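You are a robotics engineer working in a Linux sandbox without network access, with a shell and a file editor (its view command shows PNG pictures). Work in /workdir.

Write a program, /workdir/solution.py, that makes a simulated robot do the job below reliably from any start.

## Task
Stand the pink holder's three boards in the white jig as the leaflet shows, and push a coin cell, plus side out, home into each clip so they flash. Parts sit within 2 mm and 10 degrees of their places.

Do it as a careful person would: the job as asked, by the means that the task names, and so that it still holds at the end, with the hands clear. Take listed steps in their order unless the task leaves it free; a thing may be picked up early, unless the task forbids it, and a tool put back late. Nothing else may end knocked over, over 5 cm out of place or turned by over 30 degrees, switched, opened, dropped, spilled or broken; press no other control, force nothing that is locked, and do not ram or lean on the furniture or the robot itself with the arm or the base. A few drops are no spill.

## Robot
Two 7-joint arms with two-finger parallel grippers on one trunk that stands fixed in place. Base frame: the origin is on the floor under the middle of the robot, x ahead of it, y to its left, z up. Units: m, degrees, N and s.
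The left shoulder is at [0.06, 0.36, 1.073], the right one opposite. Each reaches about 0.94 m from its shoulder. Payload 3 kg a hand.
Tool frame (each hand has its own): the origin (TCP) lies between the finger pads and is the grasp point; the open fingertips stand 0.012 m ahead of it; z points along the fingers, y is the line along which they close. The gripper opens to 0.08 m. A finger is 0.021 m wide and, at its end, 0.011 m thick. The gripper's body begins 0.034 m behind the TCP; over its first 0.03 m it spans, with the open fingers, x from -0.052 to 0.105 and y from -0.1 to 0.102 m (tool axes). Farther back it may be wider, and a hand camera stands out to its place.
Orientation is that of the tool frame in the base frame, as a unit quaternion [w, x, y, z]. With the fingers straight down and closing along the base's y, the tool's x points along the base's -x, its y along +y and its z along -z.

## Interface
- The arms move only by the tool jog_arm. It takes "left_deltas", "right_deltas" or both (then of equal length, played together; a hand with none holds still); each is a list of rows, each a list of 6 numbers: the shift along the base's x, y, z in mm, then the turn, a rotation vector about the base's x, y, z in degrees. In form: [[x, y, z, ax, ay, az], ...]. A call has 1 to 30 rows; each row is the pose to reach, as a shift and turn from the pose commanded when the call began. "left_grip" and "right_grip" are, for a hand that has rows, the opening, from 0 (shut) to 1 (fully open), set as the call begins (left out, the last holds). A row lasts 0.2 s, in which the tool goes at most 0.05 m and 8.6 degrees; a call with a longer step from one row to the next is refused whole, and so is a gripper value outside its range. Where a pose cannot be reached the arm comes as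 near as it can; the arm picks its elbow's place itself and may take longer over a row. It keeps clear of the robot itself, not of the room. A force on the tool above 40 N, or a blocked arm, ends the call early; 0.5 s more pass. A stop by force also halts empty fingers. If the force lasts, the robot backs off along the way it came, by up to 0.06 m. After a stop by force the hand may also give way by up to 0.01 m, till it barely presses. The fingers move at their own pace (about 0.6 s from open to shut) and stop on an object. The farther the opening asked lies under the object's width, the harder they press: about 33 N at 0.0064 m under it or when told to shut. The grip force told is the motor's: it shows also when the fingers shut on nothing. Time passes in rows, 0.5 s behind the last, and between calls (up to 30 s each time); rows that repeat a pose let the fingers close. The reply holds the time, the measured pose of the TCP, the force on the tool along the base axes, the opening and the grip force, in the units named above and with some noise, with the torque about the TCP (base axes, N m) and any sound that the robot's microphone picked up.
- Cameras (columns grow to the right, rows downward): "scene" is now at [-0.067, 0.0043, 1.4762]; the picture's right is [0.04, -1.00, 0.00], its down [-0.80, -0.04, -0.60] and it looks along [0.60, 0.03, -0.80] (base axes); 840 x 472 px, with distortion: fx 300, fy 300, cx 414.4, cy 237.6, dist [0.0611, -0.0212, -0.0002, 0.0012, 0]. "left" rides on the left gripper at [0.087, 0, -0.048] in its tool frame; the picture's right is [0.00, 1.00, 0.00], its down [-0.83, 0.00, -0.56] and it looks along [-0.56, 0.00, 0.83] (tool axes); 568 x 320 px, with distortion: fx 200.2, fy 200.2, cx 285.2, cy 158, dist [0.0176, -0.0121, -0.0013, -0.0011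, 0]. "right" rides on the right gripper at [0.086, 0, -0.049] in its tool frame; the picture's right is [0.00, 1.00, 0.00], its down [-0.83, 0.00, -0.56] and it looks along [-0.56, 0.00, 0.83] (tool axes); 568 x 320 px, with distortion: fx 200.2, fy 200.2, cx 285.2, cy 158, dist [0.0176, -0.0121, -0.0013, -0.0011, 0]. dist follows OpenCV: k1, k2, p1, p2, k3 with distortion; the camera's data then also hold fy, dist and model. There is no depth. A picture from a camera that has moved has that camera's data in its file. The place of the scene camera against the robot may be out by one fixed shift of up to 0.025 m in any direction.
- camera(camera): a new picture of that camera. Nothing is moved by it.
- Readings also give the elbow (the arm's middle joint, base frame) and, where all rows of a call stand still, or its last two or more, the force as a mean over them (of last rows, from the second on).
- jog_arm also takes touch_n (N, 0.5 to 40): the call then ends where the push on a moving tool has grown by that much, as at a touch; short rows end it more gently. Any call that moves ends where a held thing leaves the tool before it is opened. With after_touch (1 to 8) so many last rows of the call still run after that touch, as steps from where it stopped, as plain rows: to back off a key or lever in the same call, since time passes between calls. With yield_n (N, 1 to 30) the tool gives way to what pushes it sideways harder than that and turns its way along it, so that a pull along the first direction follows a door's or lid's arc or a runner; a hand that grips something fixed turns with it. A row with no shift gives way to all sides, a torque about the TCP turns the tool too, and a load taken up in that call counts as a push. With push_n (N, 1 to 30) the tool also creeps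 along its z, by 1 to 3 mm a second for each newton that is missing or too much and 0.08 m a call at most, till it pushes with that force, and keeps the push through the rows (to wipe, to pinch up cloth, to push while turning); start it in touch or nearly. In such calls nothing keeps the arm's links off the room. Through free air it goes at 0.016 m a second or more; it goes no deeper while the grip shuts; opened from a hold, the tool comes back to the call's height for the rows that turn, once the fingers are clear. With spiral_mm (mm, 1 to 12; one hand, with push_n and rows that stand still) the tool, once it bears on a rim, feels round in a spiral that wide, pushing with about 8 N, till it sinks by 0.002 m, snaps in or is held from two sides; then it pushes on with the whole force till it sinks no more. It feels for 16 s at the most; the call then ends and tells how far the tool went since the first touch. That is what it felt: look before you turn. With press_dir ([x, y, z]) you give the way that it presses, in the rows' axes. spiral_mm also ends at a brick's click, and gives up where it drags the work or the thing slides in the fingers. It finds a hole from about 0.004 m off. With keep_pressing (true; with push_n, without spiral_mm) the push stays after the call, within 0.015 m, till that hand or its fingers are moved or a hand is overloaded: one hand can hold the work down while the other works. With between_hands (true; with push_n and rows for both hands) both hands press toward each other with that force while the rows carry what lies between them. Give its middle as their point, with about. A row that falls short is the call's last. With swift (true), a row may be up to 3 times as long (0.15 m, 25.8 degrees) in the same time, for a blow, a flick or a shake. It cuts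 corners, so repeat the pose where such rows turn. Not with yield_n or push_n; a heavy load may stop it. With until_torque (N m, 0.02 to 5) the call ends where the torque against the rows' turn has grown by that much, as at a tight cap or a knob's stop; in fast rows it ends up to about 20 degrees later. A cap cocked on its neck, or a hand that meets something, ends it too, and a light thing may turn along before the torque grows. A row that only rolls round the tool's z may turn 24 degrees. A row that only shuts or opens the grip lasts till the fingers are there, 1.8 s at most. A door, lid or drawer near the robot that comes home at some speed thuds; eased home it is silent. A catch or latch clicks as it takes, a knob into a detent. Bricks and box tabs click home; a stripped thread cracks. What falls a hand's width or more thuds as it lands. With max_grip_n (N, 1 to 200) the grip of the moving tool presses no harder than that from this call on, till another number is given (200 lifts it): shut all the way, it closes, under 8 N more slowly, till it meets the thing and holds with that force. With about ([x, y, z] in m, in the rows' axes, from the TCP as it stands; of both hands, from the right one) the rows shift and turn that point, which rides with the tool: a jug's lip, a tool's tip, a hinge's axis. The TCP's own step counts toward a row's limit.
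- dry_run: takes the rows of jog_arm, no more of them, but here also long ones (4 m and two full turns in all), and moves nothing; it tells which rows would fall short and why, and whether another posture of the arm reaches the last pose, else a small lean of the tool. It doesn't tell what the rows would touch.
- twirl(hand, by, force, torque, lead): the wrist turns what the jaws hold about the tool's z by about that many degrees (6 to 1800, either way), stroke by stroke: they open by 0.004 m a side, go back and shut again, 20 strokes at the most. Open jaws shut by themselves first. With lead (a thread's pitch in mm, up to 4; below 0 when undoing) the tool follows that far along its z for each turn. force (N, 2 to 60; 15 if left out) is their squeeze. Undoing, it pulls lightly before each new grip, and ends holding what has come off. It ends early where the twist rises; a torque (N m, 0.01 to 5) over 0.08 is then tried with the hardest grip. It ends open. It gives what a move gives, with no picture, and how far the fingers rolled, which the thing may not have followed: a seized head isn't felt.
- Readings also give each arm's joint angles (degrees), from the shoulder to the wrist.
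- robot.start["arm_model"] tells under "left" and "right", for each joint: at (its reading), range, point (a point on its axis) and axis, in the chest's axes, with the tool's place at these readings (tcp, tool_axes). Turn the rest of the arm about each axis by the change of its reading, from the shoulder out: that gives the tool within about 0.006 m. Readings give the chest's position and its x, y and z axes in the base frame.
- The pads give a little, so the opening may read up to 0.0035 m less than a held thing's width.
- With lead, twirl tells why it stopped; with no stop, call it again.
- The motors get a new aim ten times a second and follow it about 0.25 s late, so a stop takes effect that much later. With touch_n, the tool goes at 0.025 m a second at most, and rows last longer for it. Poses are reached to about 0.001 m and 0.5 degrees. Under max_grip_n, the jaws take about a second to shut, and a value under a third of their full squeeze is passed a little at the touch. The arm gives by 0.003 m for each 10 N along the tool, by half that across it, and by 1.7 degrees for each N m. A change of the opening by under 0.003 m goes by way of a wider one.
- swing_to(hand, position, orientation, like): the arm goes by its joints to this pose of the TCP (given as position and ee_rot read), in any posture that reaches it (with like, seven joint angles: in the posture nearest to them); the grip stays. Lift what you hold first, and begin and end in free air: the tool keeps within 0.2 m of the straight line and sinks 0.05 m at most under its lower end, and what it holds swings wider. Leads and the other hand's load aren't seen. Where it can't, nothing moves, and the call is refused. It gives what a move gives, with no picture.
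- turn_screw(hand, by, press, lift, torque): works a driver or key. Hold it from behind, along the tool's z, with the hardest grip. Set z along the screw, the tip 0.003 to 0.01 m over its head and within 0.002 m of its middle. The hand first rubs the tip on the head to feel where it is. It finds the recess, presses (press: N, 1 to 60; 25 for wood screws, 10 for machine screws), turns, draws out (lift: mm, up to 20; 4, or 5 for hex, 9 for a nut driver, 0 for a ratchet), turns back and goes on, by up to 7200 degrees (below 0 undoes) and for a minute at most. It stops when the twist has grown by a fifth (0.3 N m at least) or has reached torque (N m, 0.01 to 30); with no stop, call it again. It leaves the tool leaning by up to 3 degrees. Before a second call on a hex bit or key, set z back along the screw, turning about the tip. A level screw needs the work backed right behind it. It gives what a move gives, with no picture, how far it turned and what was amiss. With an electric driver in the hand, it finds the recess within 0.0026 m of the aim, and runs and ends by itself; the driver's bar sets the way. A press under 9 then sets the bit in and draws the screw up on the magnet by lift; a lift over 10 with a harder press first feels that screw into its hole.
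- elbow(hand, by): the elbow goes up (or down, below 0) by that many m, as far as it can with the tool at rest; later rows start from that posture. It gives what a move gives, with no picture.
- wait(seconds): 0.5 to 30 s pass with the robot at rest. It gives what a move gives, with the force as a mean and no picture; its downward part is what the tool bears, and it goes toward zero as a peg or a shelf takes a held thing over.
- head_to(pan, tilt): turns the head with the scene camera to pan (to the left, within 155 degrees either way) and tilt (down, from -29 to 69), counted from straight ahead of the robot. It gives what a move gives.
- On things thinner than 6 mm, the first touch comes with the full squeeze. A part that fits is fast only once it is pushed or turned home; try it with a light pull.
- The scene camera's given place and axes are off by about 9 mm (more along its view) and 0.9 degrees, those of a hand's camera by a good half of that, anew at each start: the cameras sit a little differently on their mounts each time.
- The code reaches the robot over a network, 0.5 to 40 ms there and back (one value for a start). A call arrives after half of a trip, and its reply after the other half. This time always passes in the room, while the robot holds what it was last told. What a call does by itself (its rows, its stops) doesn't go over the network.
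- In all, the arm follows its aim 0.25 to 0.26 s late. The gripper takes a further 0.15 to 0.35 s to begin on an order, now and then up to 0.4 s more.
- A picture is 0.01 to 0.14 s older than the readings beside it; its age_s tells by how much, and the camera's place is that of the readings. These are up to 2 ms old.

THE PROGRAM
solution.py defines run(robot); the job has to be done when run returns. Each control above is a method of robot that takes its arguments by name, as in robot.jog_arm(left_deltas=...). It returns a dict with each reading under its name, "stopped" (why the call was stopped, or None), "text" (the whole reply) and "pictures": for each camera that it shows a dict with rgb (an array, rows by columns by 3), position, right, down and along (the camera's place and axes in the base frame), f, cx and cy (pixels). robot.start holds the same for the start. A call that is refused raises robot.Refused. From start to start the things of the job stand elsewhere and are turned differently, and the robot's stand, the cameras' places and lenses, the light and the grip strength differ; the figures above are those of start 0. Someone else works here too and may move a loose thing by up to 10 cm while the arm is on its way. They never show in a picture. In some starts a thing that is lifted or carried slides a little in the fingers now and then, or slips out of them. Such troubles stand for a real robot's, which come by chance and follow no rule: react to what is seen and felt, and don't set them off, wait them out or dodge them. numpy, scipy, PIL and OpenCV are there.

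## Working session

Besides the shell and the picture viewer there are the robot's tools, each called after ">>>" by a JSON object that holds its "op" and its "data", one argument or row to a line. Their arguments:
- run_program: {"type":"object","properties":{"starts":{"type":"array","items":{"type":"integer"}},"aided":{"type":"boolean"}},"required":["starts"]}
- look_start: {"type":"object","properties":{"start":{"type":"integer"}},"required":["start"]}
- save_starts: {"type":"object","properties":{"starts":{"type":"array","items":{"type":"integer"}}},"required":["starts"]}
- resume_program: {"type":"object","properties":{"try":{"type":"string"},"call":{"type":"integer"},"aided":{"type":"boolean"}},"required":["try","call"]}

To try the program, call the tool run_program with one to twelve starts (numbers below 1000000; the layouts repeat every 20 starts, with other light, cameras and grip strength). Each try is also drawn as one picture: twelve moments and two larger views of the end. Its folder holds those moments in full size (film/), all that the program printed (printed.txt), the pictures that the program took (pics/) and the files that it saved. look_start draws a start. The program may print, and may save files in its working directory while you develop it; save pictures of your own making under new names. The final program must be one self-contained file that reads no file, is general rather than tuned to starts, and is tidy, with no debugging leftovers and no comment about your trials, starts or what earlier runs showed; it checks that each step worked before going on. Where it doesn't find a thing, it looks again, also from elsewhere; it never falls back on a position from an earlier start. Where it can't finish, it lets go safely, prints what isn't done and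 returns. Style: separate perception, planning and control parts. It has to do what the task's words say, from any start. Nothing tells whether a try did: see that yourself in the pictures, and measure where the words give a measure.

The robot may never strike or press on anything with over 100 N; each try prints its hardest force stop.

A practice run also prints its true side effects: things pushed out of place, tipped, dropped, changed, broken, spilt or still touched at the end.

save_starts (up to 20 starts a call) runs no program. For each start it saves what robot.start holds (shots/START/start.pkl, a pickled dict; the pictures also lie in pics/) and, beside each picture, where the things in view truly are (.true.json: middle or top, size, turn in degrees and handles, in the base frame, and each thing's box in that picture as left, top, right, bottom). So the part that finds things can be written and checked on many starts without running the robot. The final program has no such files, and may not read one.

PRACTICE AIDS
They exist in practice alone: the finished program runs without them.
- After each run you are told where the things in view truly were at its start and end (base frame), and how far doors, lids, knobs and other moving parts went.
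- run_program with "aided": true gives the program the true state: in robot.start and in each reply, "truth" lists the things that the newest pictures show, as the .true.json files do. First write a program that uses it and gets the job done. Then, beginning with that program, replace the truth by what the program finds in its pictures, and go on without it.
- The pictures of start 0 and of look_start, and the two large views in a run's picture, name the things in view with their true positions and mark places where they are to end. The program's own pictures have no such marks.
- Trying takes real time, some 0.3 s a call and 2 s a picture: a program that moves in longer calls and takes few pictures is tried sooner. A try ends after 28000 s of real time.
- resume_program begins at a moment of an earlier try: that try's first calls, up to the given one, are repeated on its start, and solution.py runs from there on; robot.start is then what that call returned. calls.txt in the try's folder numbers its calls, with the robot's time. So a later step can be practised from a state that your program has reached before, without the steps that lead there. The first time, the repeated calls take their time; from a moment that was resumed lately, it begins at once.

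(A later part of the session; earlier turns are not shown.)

```bash
cd /workdir; ls; ls dev runs | head -120; cat dev/p0_head.py
```

```text
ba.py
ba2.py
ba3.py
ba4.py
ba5.py
ctl.py
dbg.py
dev
geo.py
mont.py
pics
rect.py
runs
shots
solution.py
start0
tmp
dev:
base.py
lib.py
p0_head.py
p1_see.py
t_leaf.py
t_scene.py
t_site.py

runs:
002_start0
003_start0
004_start0
005_start0
006_start0
007_start0
008_start0
009_start0
010_start0
011_start0
012_start0
013_start0
014_start0
015_start0
016_start0
017_start0
018_start0
019_start0
020_start0
021_start0
022_start0
023_start0
024_start0
025_start0
026_start0
027_start0
028_start0
029_start0
030_start0
031_start0
032_start0
033_start0
034_start0
035_start0
036_start0
037_start0
038_start0
039_start0
040_start0
041_start0
042_start0
043_start0
044_start4
044_start8
045_start8
046_start1
046_start2
046_start3
046_start5
046_start6
046_start7
047_start0
"""Stand three flasher boards in the try-out jig and push a coin cell home into each clip.

Lengths are in mm and angles in degrees, except where the robot's interface is called.
The file has four parts: the shapes of the things, perception, planning and control.
"""
from dataclasses import dataclass

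import cv2
import numpy as np
from scipy.ndimage import gaussian_filter, map_coordinates
from scipy.optimize import least_squares
from scipy.spatial.transform import Rotation

X, Y, Z = np.eye(3)


def turn(axis, degrees):
    return Rotation.from_rotvec(np.multiply(axis, degrees), degrees=True).as_matrix()


class Trouble(Exception):
    """A step did not work."""


# ======================================================================================
# Shapes. A fixture's frame lies on the table under its middle, x away from the robot.
# ======================================================================================

USUAL_TABLE_HEIGHT = 750.0          # first guess only; the survey measures it

HOLDER_SIZE = (51.4, 279.4, 7.6)
BOARD_POCKETS = (-35.0, -75.0, -115.0)
CELL_POCKETS = (115.0, 70.0, 25.0)
BOARD_POCKET_SIZE = (43.3, 14.8, 16.8)
CELL_POCKET_SIZE = (11.8, 28.3, 15.1)

JIG_SIZE = (47.1, 164.6, 15.8)
SLOTS = (56.2, 0.0, -56.2)
POST_SIZE = (9.8, 8.6, 26.2)
POSTS = tuple(slot + side * 18.7 for slot in SLOTS for side in (1, -1))


def box(y, size, foot=0.0):
    """Lowest and highest corner of a box on a fixture's long axis; size ends with its top."""
    return np.array([[-size[0] / 2, y - size[1] / 2, foot], [size[0] / 2, y + size[1] / 2, size[2]]])


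HOLDER_BOXES = ([box(0, HOLDER_SIZE)]
                + [box(y, BOARD_POCKET_SIZE, HOLDER_SIZE[2]) for y in BOARD_POCKETS]
                + [box(y, CELL_POCKET_SIZE, HOLDER_SIZE[2]) for y in CELL_POCKETS])
HOLDER_CONTENTS = ([box(y, (34, 6, 29), 17) for y in BOARD_POCKETS]
                   + [box(y, (3, 20, 28), 15) for y in CELL_POCKETS])
JIG_BOXES = [box(0, JIG_SIZE)] + [box(y, POST_SIZE, JIG_SIZE[2]) for y in POSTS]


@dataclass
class Frame:
    origin: np.ndarray
    axes: np.ndarray

    @staticmethod
    def on_table(x, y, yaw, height):
        return Frame(np.array([x, y, height], float), turn(Z, yaw))

    def point(self, *local):
        return self.outward(np.array(local, float))

    def outward(self, points):
        return points @ self.axes.T + self.origin

    def inward(self, points):
        return (points - self.origin) @ self.axes
```

```bash
cd /workdir; cat dev/p1_see.py
```

```text
# ======================================================================================
# Perception
# ======================================================================================

class View:
    """A picture with its camera. The mount is the camera's error: shift and turn, in its own axes."""

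    def __init__(self, picture, mount=np.zeros(6)):
        self.rgb = gaussian_filter(picture['rgb'].astype(np.float32), (0.5, 0.5, 0))
        self.told = Frame(1000 * np.array(picture['position'], float),
                          np.array([picture['right'], picture['down'], picture['along']], float).T)
        self.focal = np.array([picture['f'], picture.get('fy', picture['f'])], float)
        self.middle = np.array([picture['cx'], picture['cy']], float)
        self.dist = np.array(picture.get('dist', np.zeros(5)), float)
        self.remount(mount)

    def remount(self, mount):
        self.camera = Frame(self.told.outward(mount[:3]), self.told.axes @ turn(mount[3:], 1))
        return self

    def project(self, points):
        """Pixels of points; those outside the lens's field land far off the picture."""
        seen = self.camera.inward(np.asarray(points, float))
        x, y = np.moveaxis(seen[..., :2] / np.maximum(seen[..., 2:], 1e-3), -1, 0)
        k1, k2, p1, p2, k3 = self.dist
        r = np.minimum(x * x + y * y, 4.0)
        gain = 1 + r * (k1 + r * (k2 + r * k3))
        bent = np.stack([x * gain + 2 * p1 * x * y + p2 * (r + 2 * x * x),
                         y * gain + 2 * p2 * x * y + p1 * (r + 2 * y * y)], -1)
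        return np.where(r[..., None] < 4, bent * self.focal + self.middle, -1000.0)

    def on_level(self, pixels, height):
        """Where the rays of these pixels meet a level plane."""
        flat = (np.asarray(pixels, float).reshape(-1, 1, 2) - self.middle) / self.focal
        flat = cv2.undistortPoints(flat, np.eye(3), self.dist).reshape(-1, 2)
        rays = np.c_[flat, np.ones(len(flat))] @ self.camera.axes.T
        return self.camera.origin + rays * (height - self.camera.origin[2]) / np.minimum(rays[:, 2:], -1e-3)

    def holds(self, pixels, margin=4):
        size = np.array(self.rgb.shape[1::-1])
        return np.all((pixels >= margin) & (pixels < size - margin), -1)

    def colours(self, pixels):
        where = [pixels[..., 1], pixels[..., 0]]
        return np.stack([map_coordinates(self.rgb[..., c], where, order=3, mode='nearest')
                         for c in range(3)], -1)

    def colours_at(self, points):
        return self.colours(self.project(points))


def is_pink(rgb):
    r, g, b = np.moveaxis(rgb, -1, 0)
    return (r > 1.35 * g + 4) & (r < 3.0 * g) & (b > 0.97 * g) & (r > 1.1 * b)


def is_blue(rgb):
    r, g, b = np.moveaxis(rgb, -1, 0)
    return (b > 1.45 * r + 6) & (b > 1.15 * g)


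def find_holder(view, table):
    """x, y and yaw of the pink patch that has the holder's size, or None."""
    mask = cv2.morphologyEx(is_pink(view.rgb).astype(np.uint8), cv2.MORPH_CLOSE, np.ones((3, 3)))
    best, best_misfit = None, 1.0
    for outline in cv2.findContours(mask, cv2.RETR_EXTERNAL, cv2.CHAIN_APPROX_NONE)[0]:
        if len(outline) < 60:
            continue
        points = view.on_level(outline, table + HOLDER_SIZE[2])[:, :2].astype(np.float32)
        middle, (width, length), yaw = cv2.minAreaRect(points)
        if width > length:
            width, length, yaw = length, width, yaw + 90
        misfit = max(abs(length / HOLDER_SIZE[1] - 1) / 0.12, abs(width / HOLDER_SIZE[0] - 1) / 0.5)
        if misfit < best_misfit:
            best, best_misfit = np.array([*middle, (yaw + 90) % 180 - 90]), misfit
    return best


def blue_blobs(view):
    _, _, stats, middles = cv2.connectedComponentsWithStats(is_blue(view.rgb).astype(np.uint8))
    corner, size, area = stats[1:, :2], stats[1:, 2:4], stats[1:, 4]
    whole = view.holds(corner, 1) & view.holds(corner + size, 1)
    return middles[1:][whole & (area > 20)]


def post_middles(jig):
    return jig.outward(np.array([[0, y, (JIG_SIZE[2] + POST_SIZE[2]) / 2] for y in POSTS]))


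def find_jig(view, table):
    """x, y and yaw of the row of six blue posts, or None."""
    blobs = blue_blobs(view)
    if len(blobs) < len(POSTS):
        return None
    points = view.on_level(blobs, table + (JIG_SIZE[2] + POST_SIZE[2]) / 2)[:, :2]
    span = POSTS[0] - POSTS[-1]
    best, best_misfit = None, 1.0
    for left in points:
        for right in points[points[:, 1] < left[1]]:
            row = (left + right) / 2 + np.outer(POSTS, left - right) / span
            off = np.linalg.norm(row[:, None] - points, axis=2).min(1).max()
            misfit = max(off / 4.0, abs(np.linalg.norm(left - right) / span - 1) / 0.1)
            if misfit < best_misfit:
                yaw = np.degrees(np.arctan2(right[0] - left[0], left[1] - right[1]))
                best, best_misfit = np.array([*(left + right) / 2, yaw]), misfit
    return best


def match_posts(view, jig):
    """Numbers and pixels of the posts in a view whose camera may be some mm out."""
    blobs, posts = blue_blobs(view), post_middles(jig)
    best = np.zeros(0, int), np.zeros((0, 2))
    if len(blobs) == 0:
        return best
    points = view.on_level(blobs, posts[0, 2])
    shifts = (points[:, None] - posts).reshape(-1, 3)
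    for shift in sorted(shifts[np.linalg.norm(shifts, axis=1) < 30], key=np.linalg.norm):
        off = np.linalg.norm((posts + shift)[:, None] - points, axis=2)
        found = np.flatnonzero(off.min(1) < 7)
        if len(found) > max(3, len(best[0])):
            best = found, blobs[off.argmin(1)[found]]
    return best


def edge_samples(boxes):
    """Points on the top and upright edges of boxes, with the edge's direction at each."""
    points, directions = [], []
    for low, high in boxes:
        size = high - low
        for axis in range(3):
            count = int(np.clip(size[axis] / 2.5, 3, 24))
            inset = 0.2 if count < 6 else 0.08
            for corner in np.ndindex(2, 2, 2):
                if corner[axis] == 0 and (axis == 2 or corner[2] == 1):
                    part = np.tile(np.array(corner, float), (count, 1))
                    part[:, axis] = np.linspace(inset, 1 - inset, count)
                    points.append(low + size * part)
                    directions.append(np.tile(np.eye(3)[axis], (count, 1)))
    return np.vstack(points), np.vstack(directions)


def unhidden(eye, points, boxes):
    free = np.ones(len(points), bool)
    rays = points - eye + 1e-9
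    for low, high in boxes:
        a, b = (low + 0.05 - eye) / rays, (high - 0.05 - eye) / rays
        enter, leave = np.minimum(a, b).max(1), np.maximum(a, b).min(1)
        free &= ~((enter < leave) & (enter < 1) & (leave > 0))
    return free


def measure_edges(view, frame, boxes, contents, reach):
    """Finds a fixture's edges within some pixels of where they are expected.

    Gives the points in the fixture's frame, the pixels found, the edges' normals and weights.
    """
    points, directions = edge_samples(boxes)
    pixels = view.project(frame.outward(points))
    along = view.project(frame.outward(points + directions)) - pixels
    length = np.linalg.norm(along, axis=1)
    below_fingers = pixels[:, 1] < view.middle[1] + 45
    use = (view.holds(pixels) & below_fingers & (length > 0.2)
           & unhidden(frame.inward(view.camera.origin), points, boxes + contents))
    points, pixels = points[use], pixels[use]
    normals = along[use][:, ::-1] * [-1, 1] / length[use, None]
    steps = np.arange(-reach - 0.5, reach + 0.51, 0.25)
    profile = view.colours(pixels[:, None] + normals[:, None] * steps[:, None])
    contrast = np.linalg.norm(profile[:, 4:] - profile[:, :-4], axis=-1)
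    peak = contrast.argmax(1)
    inner = np.clip(peak, 1, contrast.shape[1] - 2)
    before, at, after = (contrast[np.arange(len(peak)), inner + k] for k in (-1, 0, 1))
    offset = steps[inner + 2] + 0.125 * (before - after) / (before - 2 * at + after - 1e-9)
    good = (peak == inner) & (at > 8)
    return points[good], (pixels + normals * offset[:, None])[good], normals[good], np.minimum(at[good] / 30, 1)


@dataclass
class Site:
    """The hand camera's mount and the places of the two fixtures."""
    mount: np.ndarray
    holder: Frame
    jig: Frame

    @staticmethod
    def of(numbers):
        table = numbers[12]
        return Site(numbers[:6], Frame.on_table(*numbers[6:9], table), Frame.on_table(*numbers[9:12], table))


def fit_site(views, holder, jig, table):
    """Fits mount, holder, jig and table height to views from all round; the first is an overview."""
    numbers = np.r_[np.zeros(6), holder, jig, table]
    matches = [match_posts(view, Site.of(numbers).jig) for view in views]
    if sum(len(found) > 0 for found, _ in matches) < 4:
        raise Trouble('the jig shows in too few pictures')

    def post_errors(trial):
        site = Site.of(trial)
        posts = post_middles(site.jig)
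        errors = [(view.remount(site.mount).project(posts[found]) - pixels).ravel()
                  for view, (found, pixels) in zip(views, matches)]
        return np.concatenate(errors + [trial[3:6], trial[6:9] - holder])

    numbers = least_squares(post_errors, numbers, loss='soft_l1').x
    holder = find_holder(views[0].remount(numbers[:6]), numbers[12])
    if holder is None:
        raise Trouble('the holder does not show in the overview')
    numbers[6:9] = holder

    for reach in (5, 3, 2, 1.5, 1.25):
        site = Site.of(numbers)
        edges = [(measure_edges(view.remount(site.mount), site.holder, HOLDER_BOXES, HOLDER_CONTENTS, reach),
                  measure_edges(view, site.jig, JIG_BOXES, [], reach)) for view in views]

        def edge_errors(trial):
            site = Site.of(trial)
            errors = []
            for view, both in zip(views, edges):
                view.remount(site.mount)
                for frame, (points, pixels, normals, weights) in zip((site.holder, site.jig), both):
                    errors.append(((view.project(frame.outward(points)) - pixels) * normals).sum(1) * weights)
            return np.concatenate(errors)

        fit = least_squares(edge_errors, numbers, loss='cauchy', f_scale=max(0.3, reach / 5), max_nfev=15)
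        numbers = fit.x
    if len(fit.fun) < 150 * len(views) or np.median(abs(fit.fun)) > 0.35:
        raise Trouble('holder and jig do not fit the pictures')
    site = Site.of(numbers)
    site.fit = fit  #DEV
    for view in views:
        view.remount(site.mount)
    return site
```

```bash
cd /workdir; cat runs/046_start1/solution.py; echo ------; diff runs/046_start1/solution.py runs/047_start0/solution.py
```

```text
import numpy as np, pickle
from scipy.spatial.transform import Rotation as Rot
np.set_printoptions(precision=1, suppress=True, linewidth=200)
DOWN = np.diag([-1.0, 1.0, -1.0])
def rz(a): return Rot.from_euler('z', a, degrees=True).as_matrix()
def ry(a): return Rot.from_euler('y', a, degrees=True).as_matrix()
def rx(a): return Rot.from_euler('x', a, degrees=True).as_matrix()
class Hand:
    def __init__(self, robot, side):
        self.robot, self.side, self.last = robot, side, robot.start
        self.p, self.R = self.pos, self.rot
    @property
    def pos(self): return 1000 * np.array(self.last[self.side + '_position'], float)
    @property
    def rot(self):
        w, x, y, z = self.last[self.side + '_ee_rot']; return Rot.from_quat([x, y, z, w]).as_matrix()
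    @property
    def gap(self): return 1000 * self.last[self.side + '_finger_gap']
    @property
    def force(self): return np.array(self.last.get(self.side + '_mean force', self.last[self.side + '_ft_force']), float)
    def move(self, p=None, R=None, gap=None, step=40, hold=0, **kw):
        p = self.p if p is None else np.array(p, float)
        R = self.R if R is None else R
        while True:
            d = p - self.p
            rv = Rot.from_matrix(R @ self.R.T).as_rotvec(degrees=True)
            n = max(1, int(np.ceil(max(np.linalg.norm(d) / step, np.linalg.norm(rv) / 8.0))))
            m = min(n, 30 - hold)
            rows = [(np.r_[d, rv] * (i + 1) / n).tolist() for i in range(m)]
            a = {self.side + '_deltas': rows + [rows[-1]] * hold}
            if gap is not None: a[self.side + '_grip'] = gap / 80
            self.last = self.robot.jog_arm(**a, **kw)
            ex = [x for x in self.last['text'].split('\n') if not x.startswith(('left', 'right', 'chest', 'head', 'time', 'stops')) and 'as much as was asked' not in x]
            if ex: print('   !!', ex)
            if self.last['stopped']:
                self.p, self.R = self.pos, self.rot; return False
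            self.p = self.p + d * m / n
            self.R = Rot.from_rotvec(rv * m / n, degrees=True).as_matrix() @ self.R
            if m == n: return True
    def settle(self, p, R=None, tol=0.5, **kw):
        p = np.array(p, float)
        self.move(p, R, hold=1, **kw)
        for k in range(4):
            e = self.pos - p
            if np.abs(e).max() < tol: break
            self.p = self.p + 0.55 * e
            self.move(p, hold=1)
    def err(self): return np.r_[self.pos - self.p, Rot.from_matrix(self.rot @ self.R.T).as_rotvec(degrees=True)]
    def pic(self, name):
        r = self.robot.camera(camera=self.side); pic = r['pictures'][self.side]
        pic['tcp'] = self.pos; pic['R'] = self.rot; pic['gap'] = self.gap; pic['truth'] = r.get('truth')
        pickle.dump(pic, open(name + '.pkl', 'wb')); return r.get('truth', [])
    def inhand(self, name):
        T = [t for t in self.pic(name) if t['name'] in ('flasher board', 'fresh coin cell')]
        t = min(T, key=lambda t: np.linalg.norm(1000 * np.array(t['centre']) - self.pos))
        print('  ', name, 'in hand', self.rot.T @ (1000 * np.array(t['centre']) - self.pos), t['yaw'], t['tilt'], round(1000 * (t['foot_top_z'][1] - t['foot_top_z'][0])), 'gap %.1f' % self.gap, 'err', self.err())
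R90 = rz(90) @ DOWN
T5 = ry(-5); U = np.array([0, -1., 0]); V = T5 @ [0, 0, 1.]; N = T5 @ [-1., 0, 0]; R5 = T5 @ R90
_a = np.radians(47); D = U * np.cos(_a) + V * np.sin(_a); E = -U * np.sin(_a) + V * np.cos(_a); BB = np.array([D, E, N]); UVN = np.array([U, V, N])
Z = np.array([0, 0, 1.])
def cellc(C, s, e=0.0, off=0.0): return C + 0.4 * U + D * s + E * e + N * (2.05 + off)
def pinch_pose(C, R, g, vl, bias, nr=2.0):
    tx, ty, tz = R.T
    base = C + U * (-16.5 + bias) + V * vl - ty * g / 2 - tz * 11.8
    corner = base - ty * g / 2 - tx * 10.5 + tz * 11.8
    return base + tx * (nr - (corner - C) @ N) / (tx @ N)
def one(A, C, name):
    out = []
    for t in A.pic(name):
        c = np.array(t['centre']) * 1000
        if np.linalg.norm(c - C) < 25:
            if t['name'] == 'fresh coin cell': out.append(('c', np.round(BB @ (c - cellc(C, 0)), 1).tolist(), t['tilt']))
            if t['name'] == 'flasher board': out.append(('b', np.round(UVN @ (c - C), 1).tolist(), t['tilt']))
    return out
def run(robot):
    L = Hand(robot, 'left'); A = Hand(robot, 'right')
    cells = [t['centre'] for t in robot.start['truth'] if t['name'] == 'fresh coin cell']
    hx = 1000 * np.mean([c[0] for c in cells]); hy = 1000 * np.mean([c[1] for c in cells]) - 70
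    hx, hy = 10 * round(hx / 10), 5 * round(hy / 5); print('holder', hx, hy)
    L.move([420, hy + 500, 1080])
    A.move([hx + 60, hy - 60, 1030])
    views = [(0, 0, 0, 60, 0, 930), (0, 0, 0, 65, 0, 855), (0, 25, 0, 40, 0, 850), (0, -25, 0, 30, 0, 850), (-90, 0, 0, 45, 40, 850), (0, 0, 22, 50, 30, 860), (0, 0, -22, 50, -30, 860), (90, 0, 0, 45, -40, 850), (179.9, 0, 0, 28, 0, 855)]
    for i, (yaw, a, b, x, y, z) in enumerate(views):
        A.move([hx + x, hy + y, z], rx(b) @ ry(a) @ rz(yaw) @ DOWN, hold=2); A.pic('v%d' % i)
    A.move([hx, hy, 840], R90)
    A.move([hx - 10, hy + 70, 800], ry(-15) @ DOWN, hold=2); A.pic('cells')
    A.move([hx + 10, hy + 70, 820])
    for k, y in enumerate((-35, -75, -115)):
        A.move([hx + 25, hy + y, 805], DOWN, hold=2); A.pic('side%d' % k)
    slots = [np.array([hx + 94.8, hy + y, 776.3]) for y in (56.2, 0, -56.2)]
    for k, (y, yaw) in enumerate([(-35, 179.9), (-75, 0), (-115, 179.9)]):
        C = slots[k]
        A.move([hx, hy + y, 812], R90 if yaw else DOWN, gap=16); A.move(R=rz(yaw) @ DOWN)
        A.settle([hx, hy + y, 783], step=10)
        A.move(gap=0, hold=5, max_grip_n=200); A.inhand('b%dgrip' % k)
        A.move([hx, hy + y, 812], step=10, hold=1); A.inhand('b%dlift' % k)
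        T = ry(-7); v = T @ Z; n = -T[:, 0]
        p = C + [0.3, 0, 0] + v * 14.5 + n * 1.3
        A.move(p + v * 22, T @ R90)
        A.settle(p + v * 14, step=5); A.inhand('b%dover' % k)
        A.move(p + v * 4, step=2, touch_n=3); print('   down', UVN @ (A.pos - p), UVN @ A.force)
        A.move(gap=16, hold=4)
        A.move(p + v * 24, step=10, hold=1); print('   board', one(A, C, 'b%ddone' % k))
    for k, y in enumerate((115, 70, 25)):
        C = slots[k]
        def at(s, off): return cellc(C, s, 0.3, off) + V * 17
        A.move([hx, hy + y, 815], R90, gap=12)
        A.settle([hx, hy + y, 785], step=10)
        A.move(gap=0, hold=5, max_grip_n=200); A.inhand('c%dgrip' % k)
        A.move([hx, hy + y, 822], step=10, hold=1); A.inhand('c%dlift' % k)
        A.move(at(36, 3), R5)
        A.settle(at(21, 3), step=5); A.inhand('c%dover' % k)
        A.move(at(21, -0.4), hold=1)
        A.move(at(15, -0.4), step=1, hold=2); print('   in', BB @ (A.pos - at(0, 0)), BB @ A.force)
        A.move(at(14, 0.7), hold=1)
        A.move(gap=8, hold=4)
        A.move(A.p + V * 20, step=5)
        R = T5 @ rz(-12) @ DOWN
        g = 31; p = pinch_pose(C, R, g, 5.5, 1, 1.4)
        A.move(p + V * 30, R, gap=43, hold=2); print('   rest', one(A, C, 'c%drest' % k))
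        A.settle(p, step=5)
        for j in range(6):
            A.move(gap=0, max_grip_n=5, hold=8); g0 = A.gap; e0 = UVN @ (A.pos - pinch_pose(C, R, g0, 0, 0, 0))
            A.move(pinch_pose(C, R, g0 - 1, -2, 1, 1.4), step=1, hold=2); g = A.gap
            msg = '   stroke %.1f %s %.1f %s F %s' % (g0, e0, g, UVN @ (A.pos - pinch_pose(C, R, g, 0, 0, 0)), UVN @ A.force)
            A.move(pinch_pose(C, R, g, 0.5, 2.5, 1.4), hold=1)
            A.move(gap=g + 7, hold=3)
            A.settle(pinch_pose(C, R, g, np.clip(1.5 * (g - 25.7) + 2.5, 3, 5.5), 1, 1.4), tol=0.7); print(msg, one(A, C, 'c%ds%d' % (k, j)))
            if g0 < 26.2 and g < 26.2: break
        A.move(p + V * 30, step=10)
    A.move([hx + 30, hy, 830], R90, gap=80); A.move(R=rz(179.9) @ DOWN, hold=1)
    for j in range(6):
        A.pic('end%d' % j); A.move()
    A.move([hx + 30, hy, 950], R90)
------
76,126c76,87
<     L = Hand(robot, 'left'); A = Hand(robot, 'right')
<     cells = [t['centre'] for t in robot.start['truth'] if t['name'] == 'fresh coin cell']
<     hx = 1000 * np.mean([c[0] for c in cells]); hy = 1000 * np.mean([c[1] for c in cells]) - 70
<     hx, hy = 10 * round(hx / 10), 5 * round(hy / 5); print('holder', hx, hy)
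<     L.move([420, hy + 500, 1080])
<     A.move([hx + 60, hy - 60, 1030])
<     views = [(0, 0, 0, 60, 0, 930), (0, 0, 0, 65, 0, 855), (0, 25, 0, 40, 0, 850), (0, -25, 0, 30, 0, 850), (-90, 0, 0, 45, 40, 850), (0, 0, 22, 50, 30, 860), (0, 0, -22, 50, -30, 860), (90, 0, 0, 45, -40, 850), (179.9, 0, 0, 28, 0, 855)]
<     for i, (yaw, a, b, x, y, z) in enumerate(views):
<         A.move([hx + x, hy + y, z], rx(b) @ ry(a) @ rz(yaw) @ DOWN, hold=2); A.pic('v%d' % i)
<     A.move([hx, hy, 840], R90)
<     A.move([hx - 10, hy + 70, 800], ry(-15) @ DOWN, hold=2); A.pic('cells')
<     A.move([hx + 10, hy + 70, 820])
<     for k, y in enumerate((-35, -75, -115)):
<         A.move([hx + 25, hy + y, 805], DOWN, hold=2); A.pic('side%d' % k)
<     slots = [np.array([hx + 94.8, hy + y, 776.3]) for y in (56.2, 0, -56.2)]
<     for k, (y, yaw) in enumerate([(-35, 179.9), (-75, 0), (-115, 179.9)]):
<         C = slots[k]
<         A.move([hx, hy + y, 812], R90 if yaw else DOWN, gap=16); A.move(R=rz(yaw) @ DOWN)
<         A.settle([hx, hy + y, 783], step=10)
<         A.move(gap=0, hold=5, max_grip_n=200); A.inhand('b%dgrip' % k)
<         A.move([hx, hy + y, 812], step=10, hold=1); A.inhand('b%dlift' % k)
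<         T = ry(-7); v = T @ Z; n = -T[:, 0]
<         p = C + [0.3, 0, 0] + v * 14.5 + n * 1.3
<         A.move(p + v * 22, T @ R90)
<         A.settle(p + v * 14, step=5); A.inhand('b%dover' % k)
<         A.move(p + v * 4, step=2, touch_n=3); print('   down', UVN @ (A.pos - p), UVN @ A.force)
<         A.move(gap=16, hold=4)
<         A.move(p + v * 24, step=10, hold=1); print('   board', one(A, C, 'b%ddone' % k))
<     for k, y in enumerate((115, 70, 25)):
<         C = slots[k]
<         def at(s, off): return cellc(C, s, 0.3, off) + V * 17
<         A.move([hx, hy + y, 815], R90, gap=12)
<         A.settle([hx, hy + y, 785], step=10)
<         A.move(gap=0, hold=5, max_grip_n=200); A.inhand('c%dgrip' % k)
<         A.move([hx, hy + y, 822], step=10, hold=1); A.inhand('c%dlift' % k)
<         A.move(at(36, 3), R5)
<         A.settle(at(21, 3), step=5); A.inhand('c%dover' % k)
<         A.move(at(21, -0.4), hold=1)
<         A.move(at(15, -0.4), step=1, hold=2); print('   in', BB @ (A.pos - at(0, 0)), BB @ A.force)
<         A.move(at(14, 0.7), hold=1)
<         A.move(gap=8, hold=4)
<         A.move(A.p + V * 20, step=5)
<         R = T5 @ rz(-12) @ DOWN
<         g = 31; p = pinch_pose(C, R, g, 5.5, 1, 1.4)
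<         A.move(p + V * 30, R, gap=43, hold=2); print('   rest', one(A, C, 'c%drest' % k))
<         A.settle(p, step=5)
<         for j in range(6):
<             A.move(gap=0, max_grip_n=5, hold=8); g0 = A.gap; e0 = UVN @ (A.pos - pinch_pose(C, R, g0, 0, 0, 0))
<             A.move(pinch_pose(C, R, g0 - 1, -2, 1, 1.4), step=1, hold=2); g = A.gap
<             msg = '   stroke %.1f %s %.1f %s F %s' % (g0, e0, g, UVN @ (A.pos - pinch_pose(C, R, g, 0, 0, 0)), UVN @ A.force)
<             A.move(pinch_pose(C, R, g, 0.5, 2.5, 1.4), hold=1)
---
>     A = Hand(robot, 'right')
>     A.move([470, 0, 900]); A.move(R=DOWN)
>     for ys, F, bias in [(71.2, 3, 1.0), (15, 5, 1.0), (-41.2, 5, 2.0)]:
>         C = np.array([504.8, ys, 776.3])
>         def pose(g, vr, b=bias):
>             R = T5 @ rx(-np.degrees(np.arcsin((vr - 4) / g))) @ rz(-12) @ DOWN
>             return pinch_pose(C, R, g, 4, b, 1.4), R
>         p, R = pose(31, 7)
>         A.move(p + V * 30, R, gap=43, hold=2); A.settle(p, step=5); print('F', F, 'bias', bias)
>         for j in range(5):
>             A.move(gap=0, max_grip_n=F, hold=8); g0 = A.gap; f0 = UVN @ A.force
>             A.move(*pose(g0 - 1.5, -0.5), step=0.5, hold=2); g = A.gap; f = UVN @ A.force
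128,134c89,91
<             A.settle(pinch_pose(C, R, g, np.clip(1.5 * (g - 25.7) + 2.5, 3, 5.5), 1, 1.4), tol=0.7); print(msg, one(A, C, 'c%ds%d' % (k, j)))
<             if g0 < 26.2 and g < 26.2: break
<         A.move(p + V * 30, step=10)
<     A.move([hx + 30, hy, 830], R90, gap=80); A.move(R=rz(179.9) @ DOWN, hold=1)
<     for j in range(6):
<         A.pic('end%d' % j); A.move()
<     A.move([hx + 30, hy, 950], R90)
---
>             A.settle(*pose(g, np.clip(1.5 * (g - 25.7) + 3, 3, 7)), tol=0.7); print(' %.1f %.1f' % (g0, g), f0, f, one(A, C, 'x')[1:])
>             if g0 < 26.2 and g < 26.6: break
>         A.move(A.p + V * 30, step=10)
```

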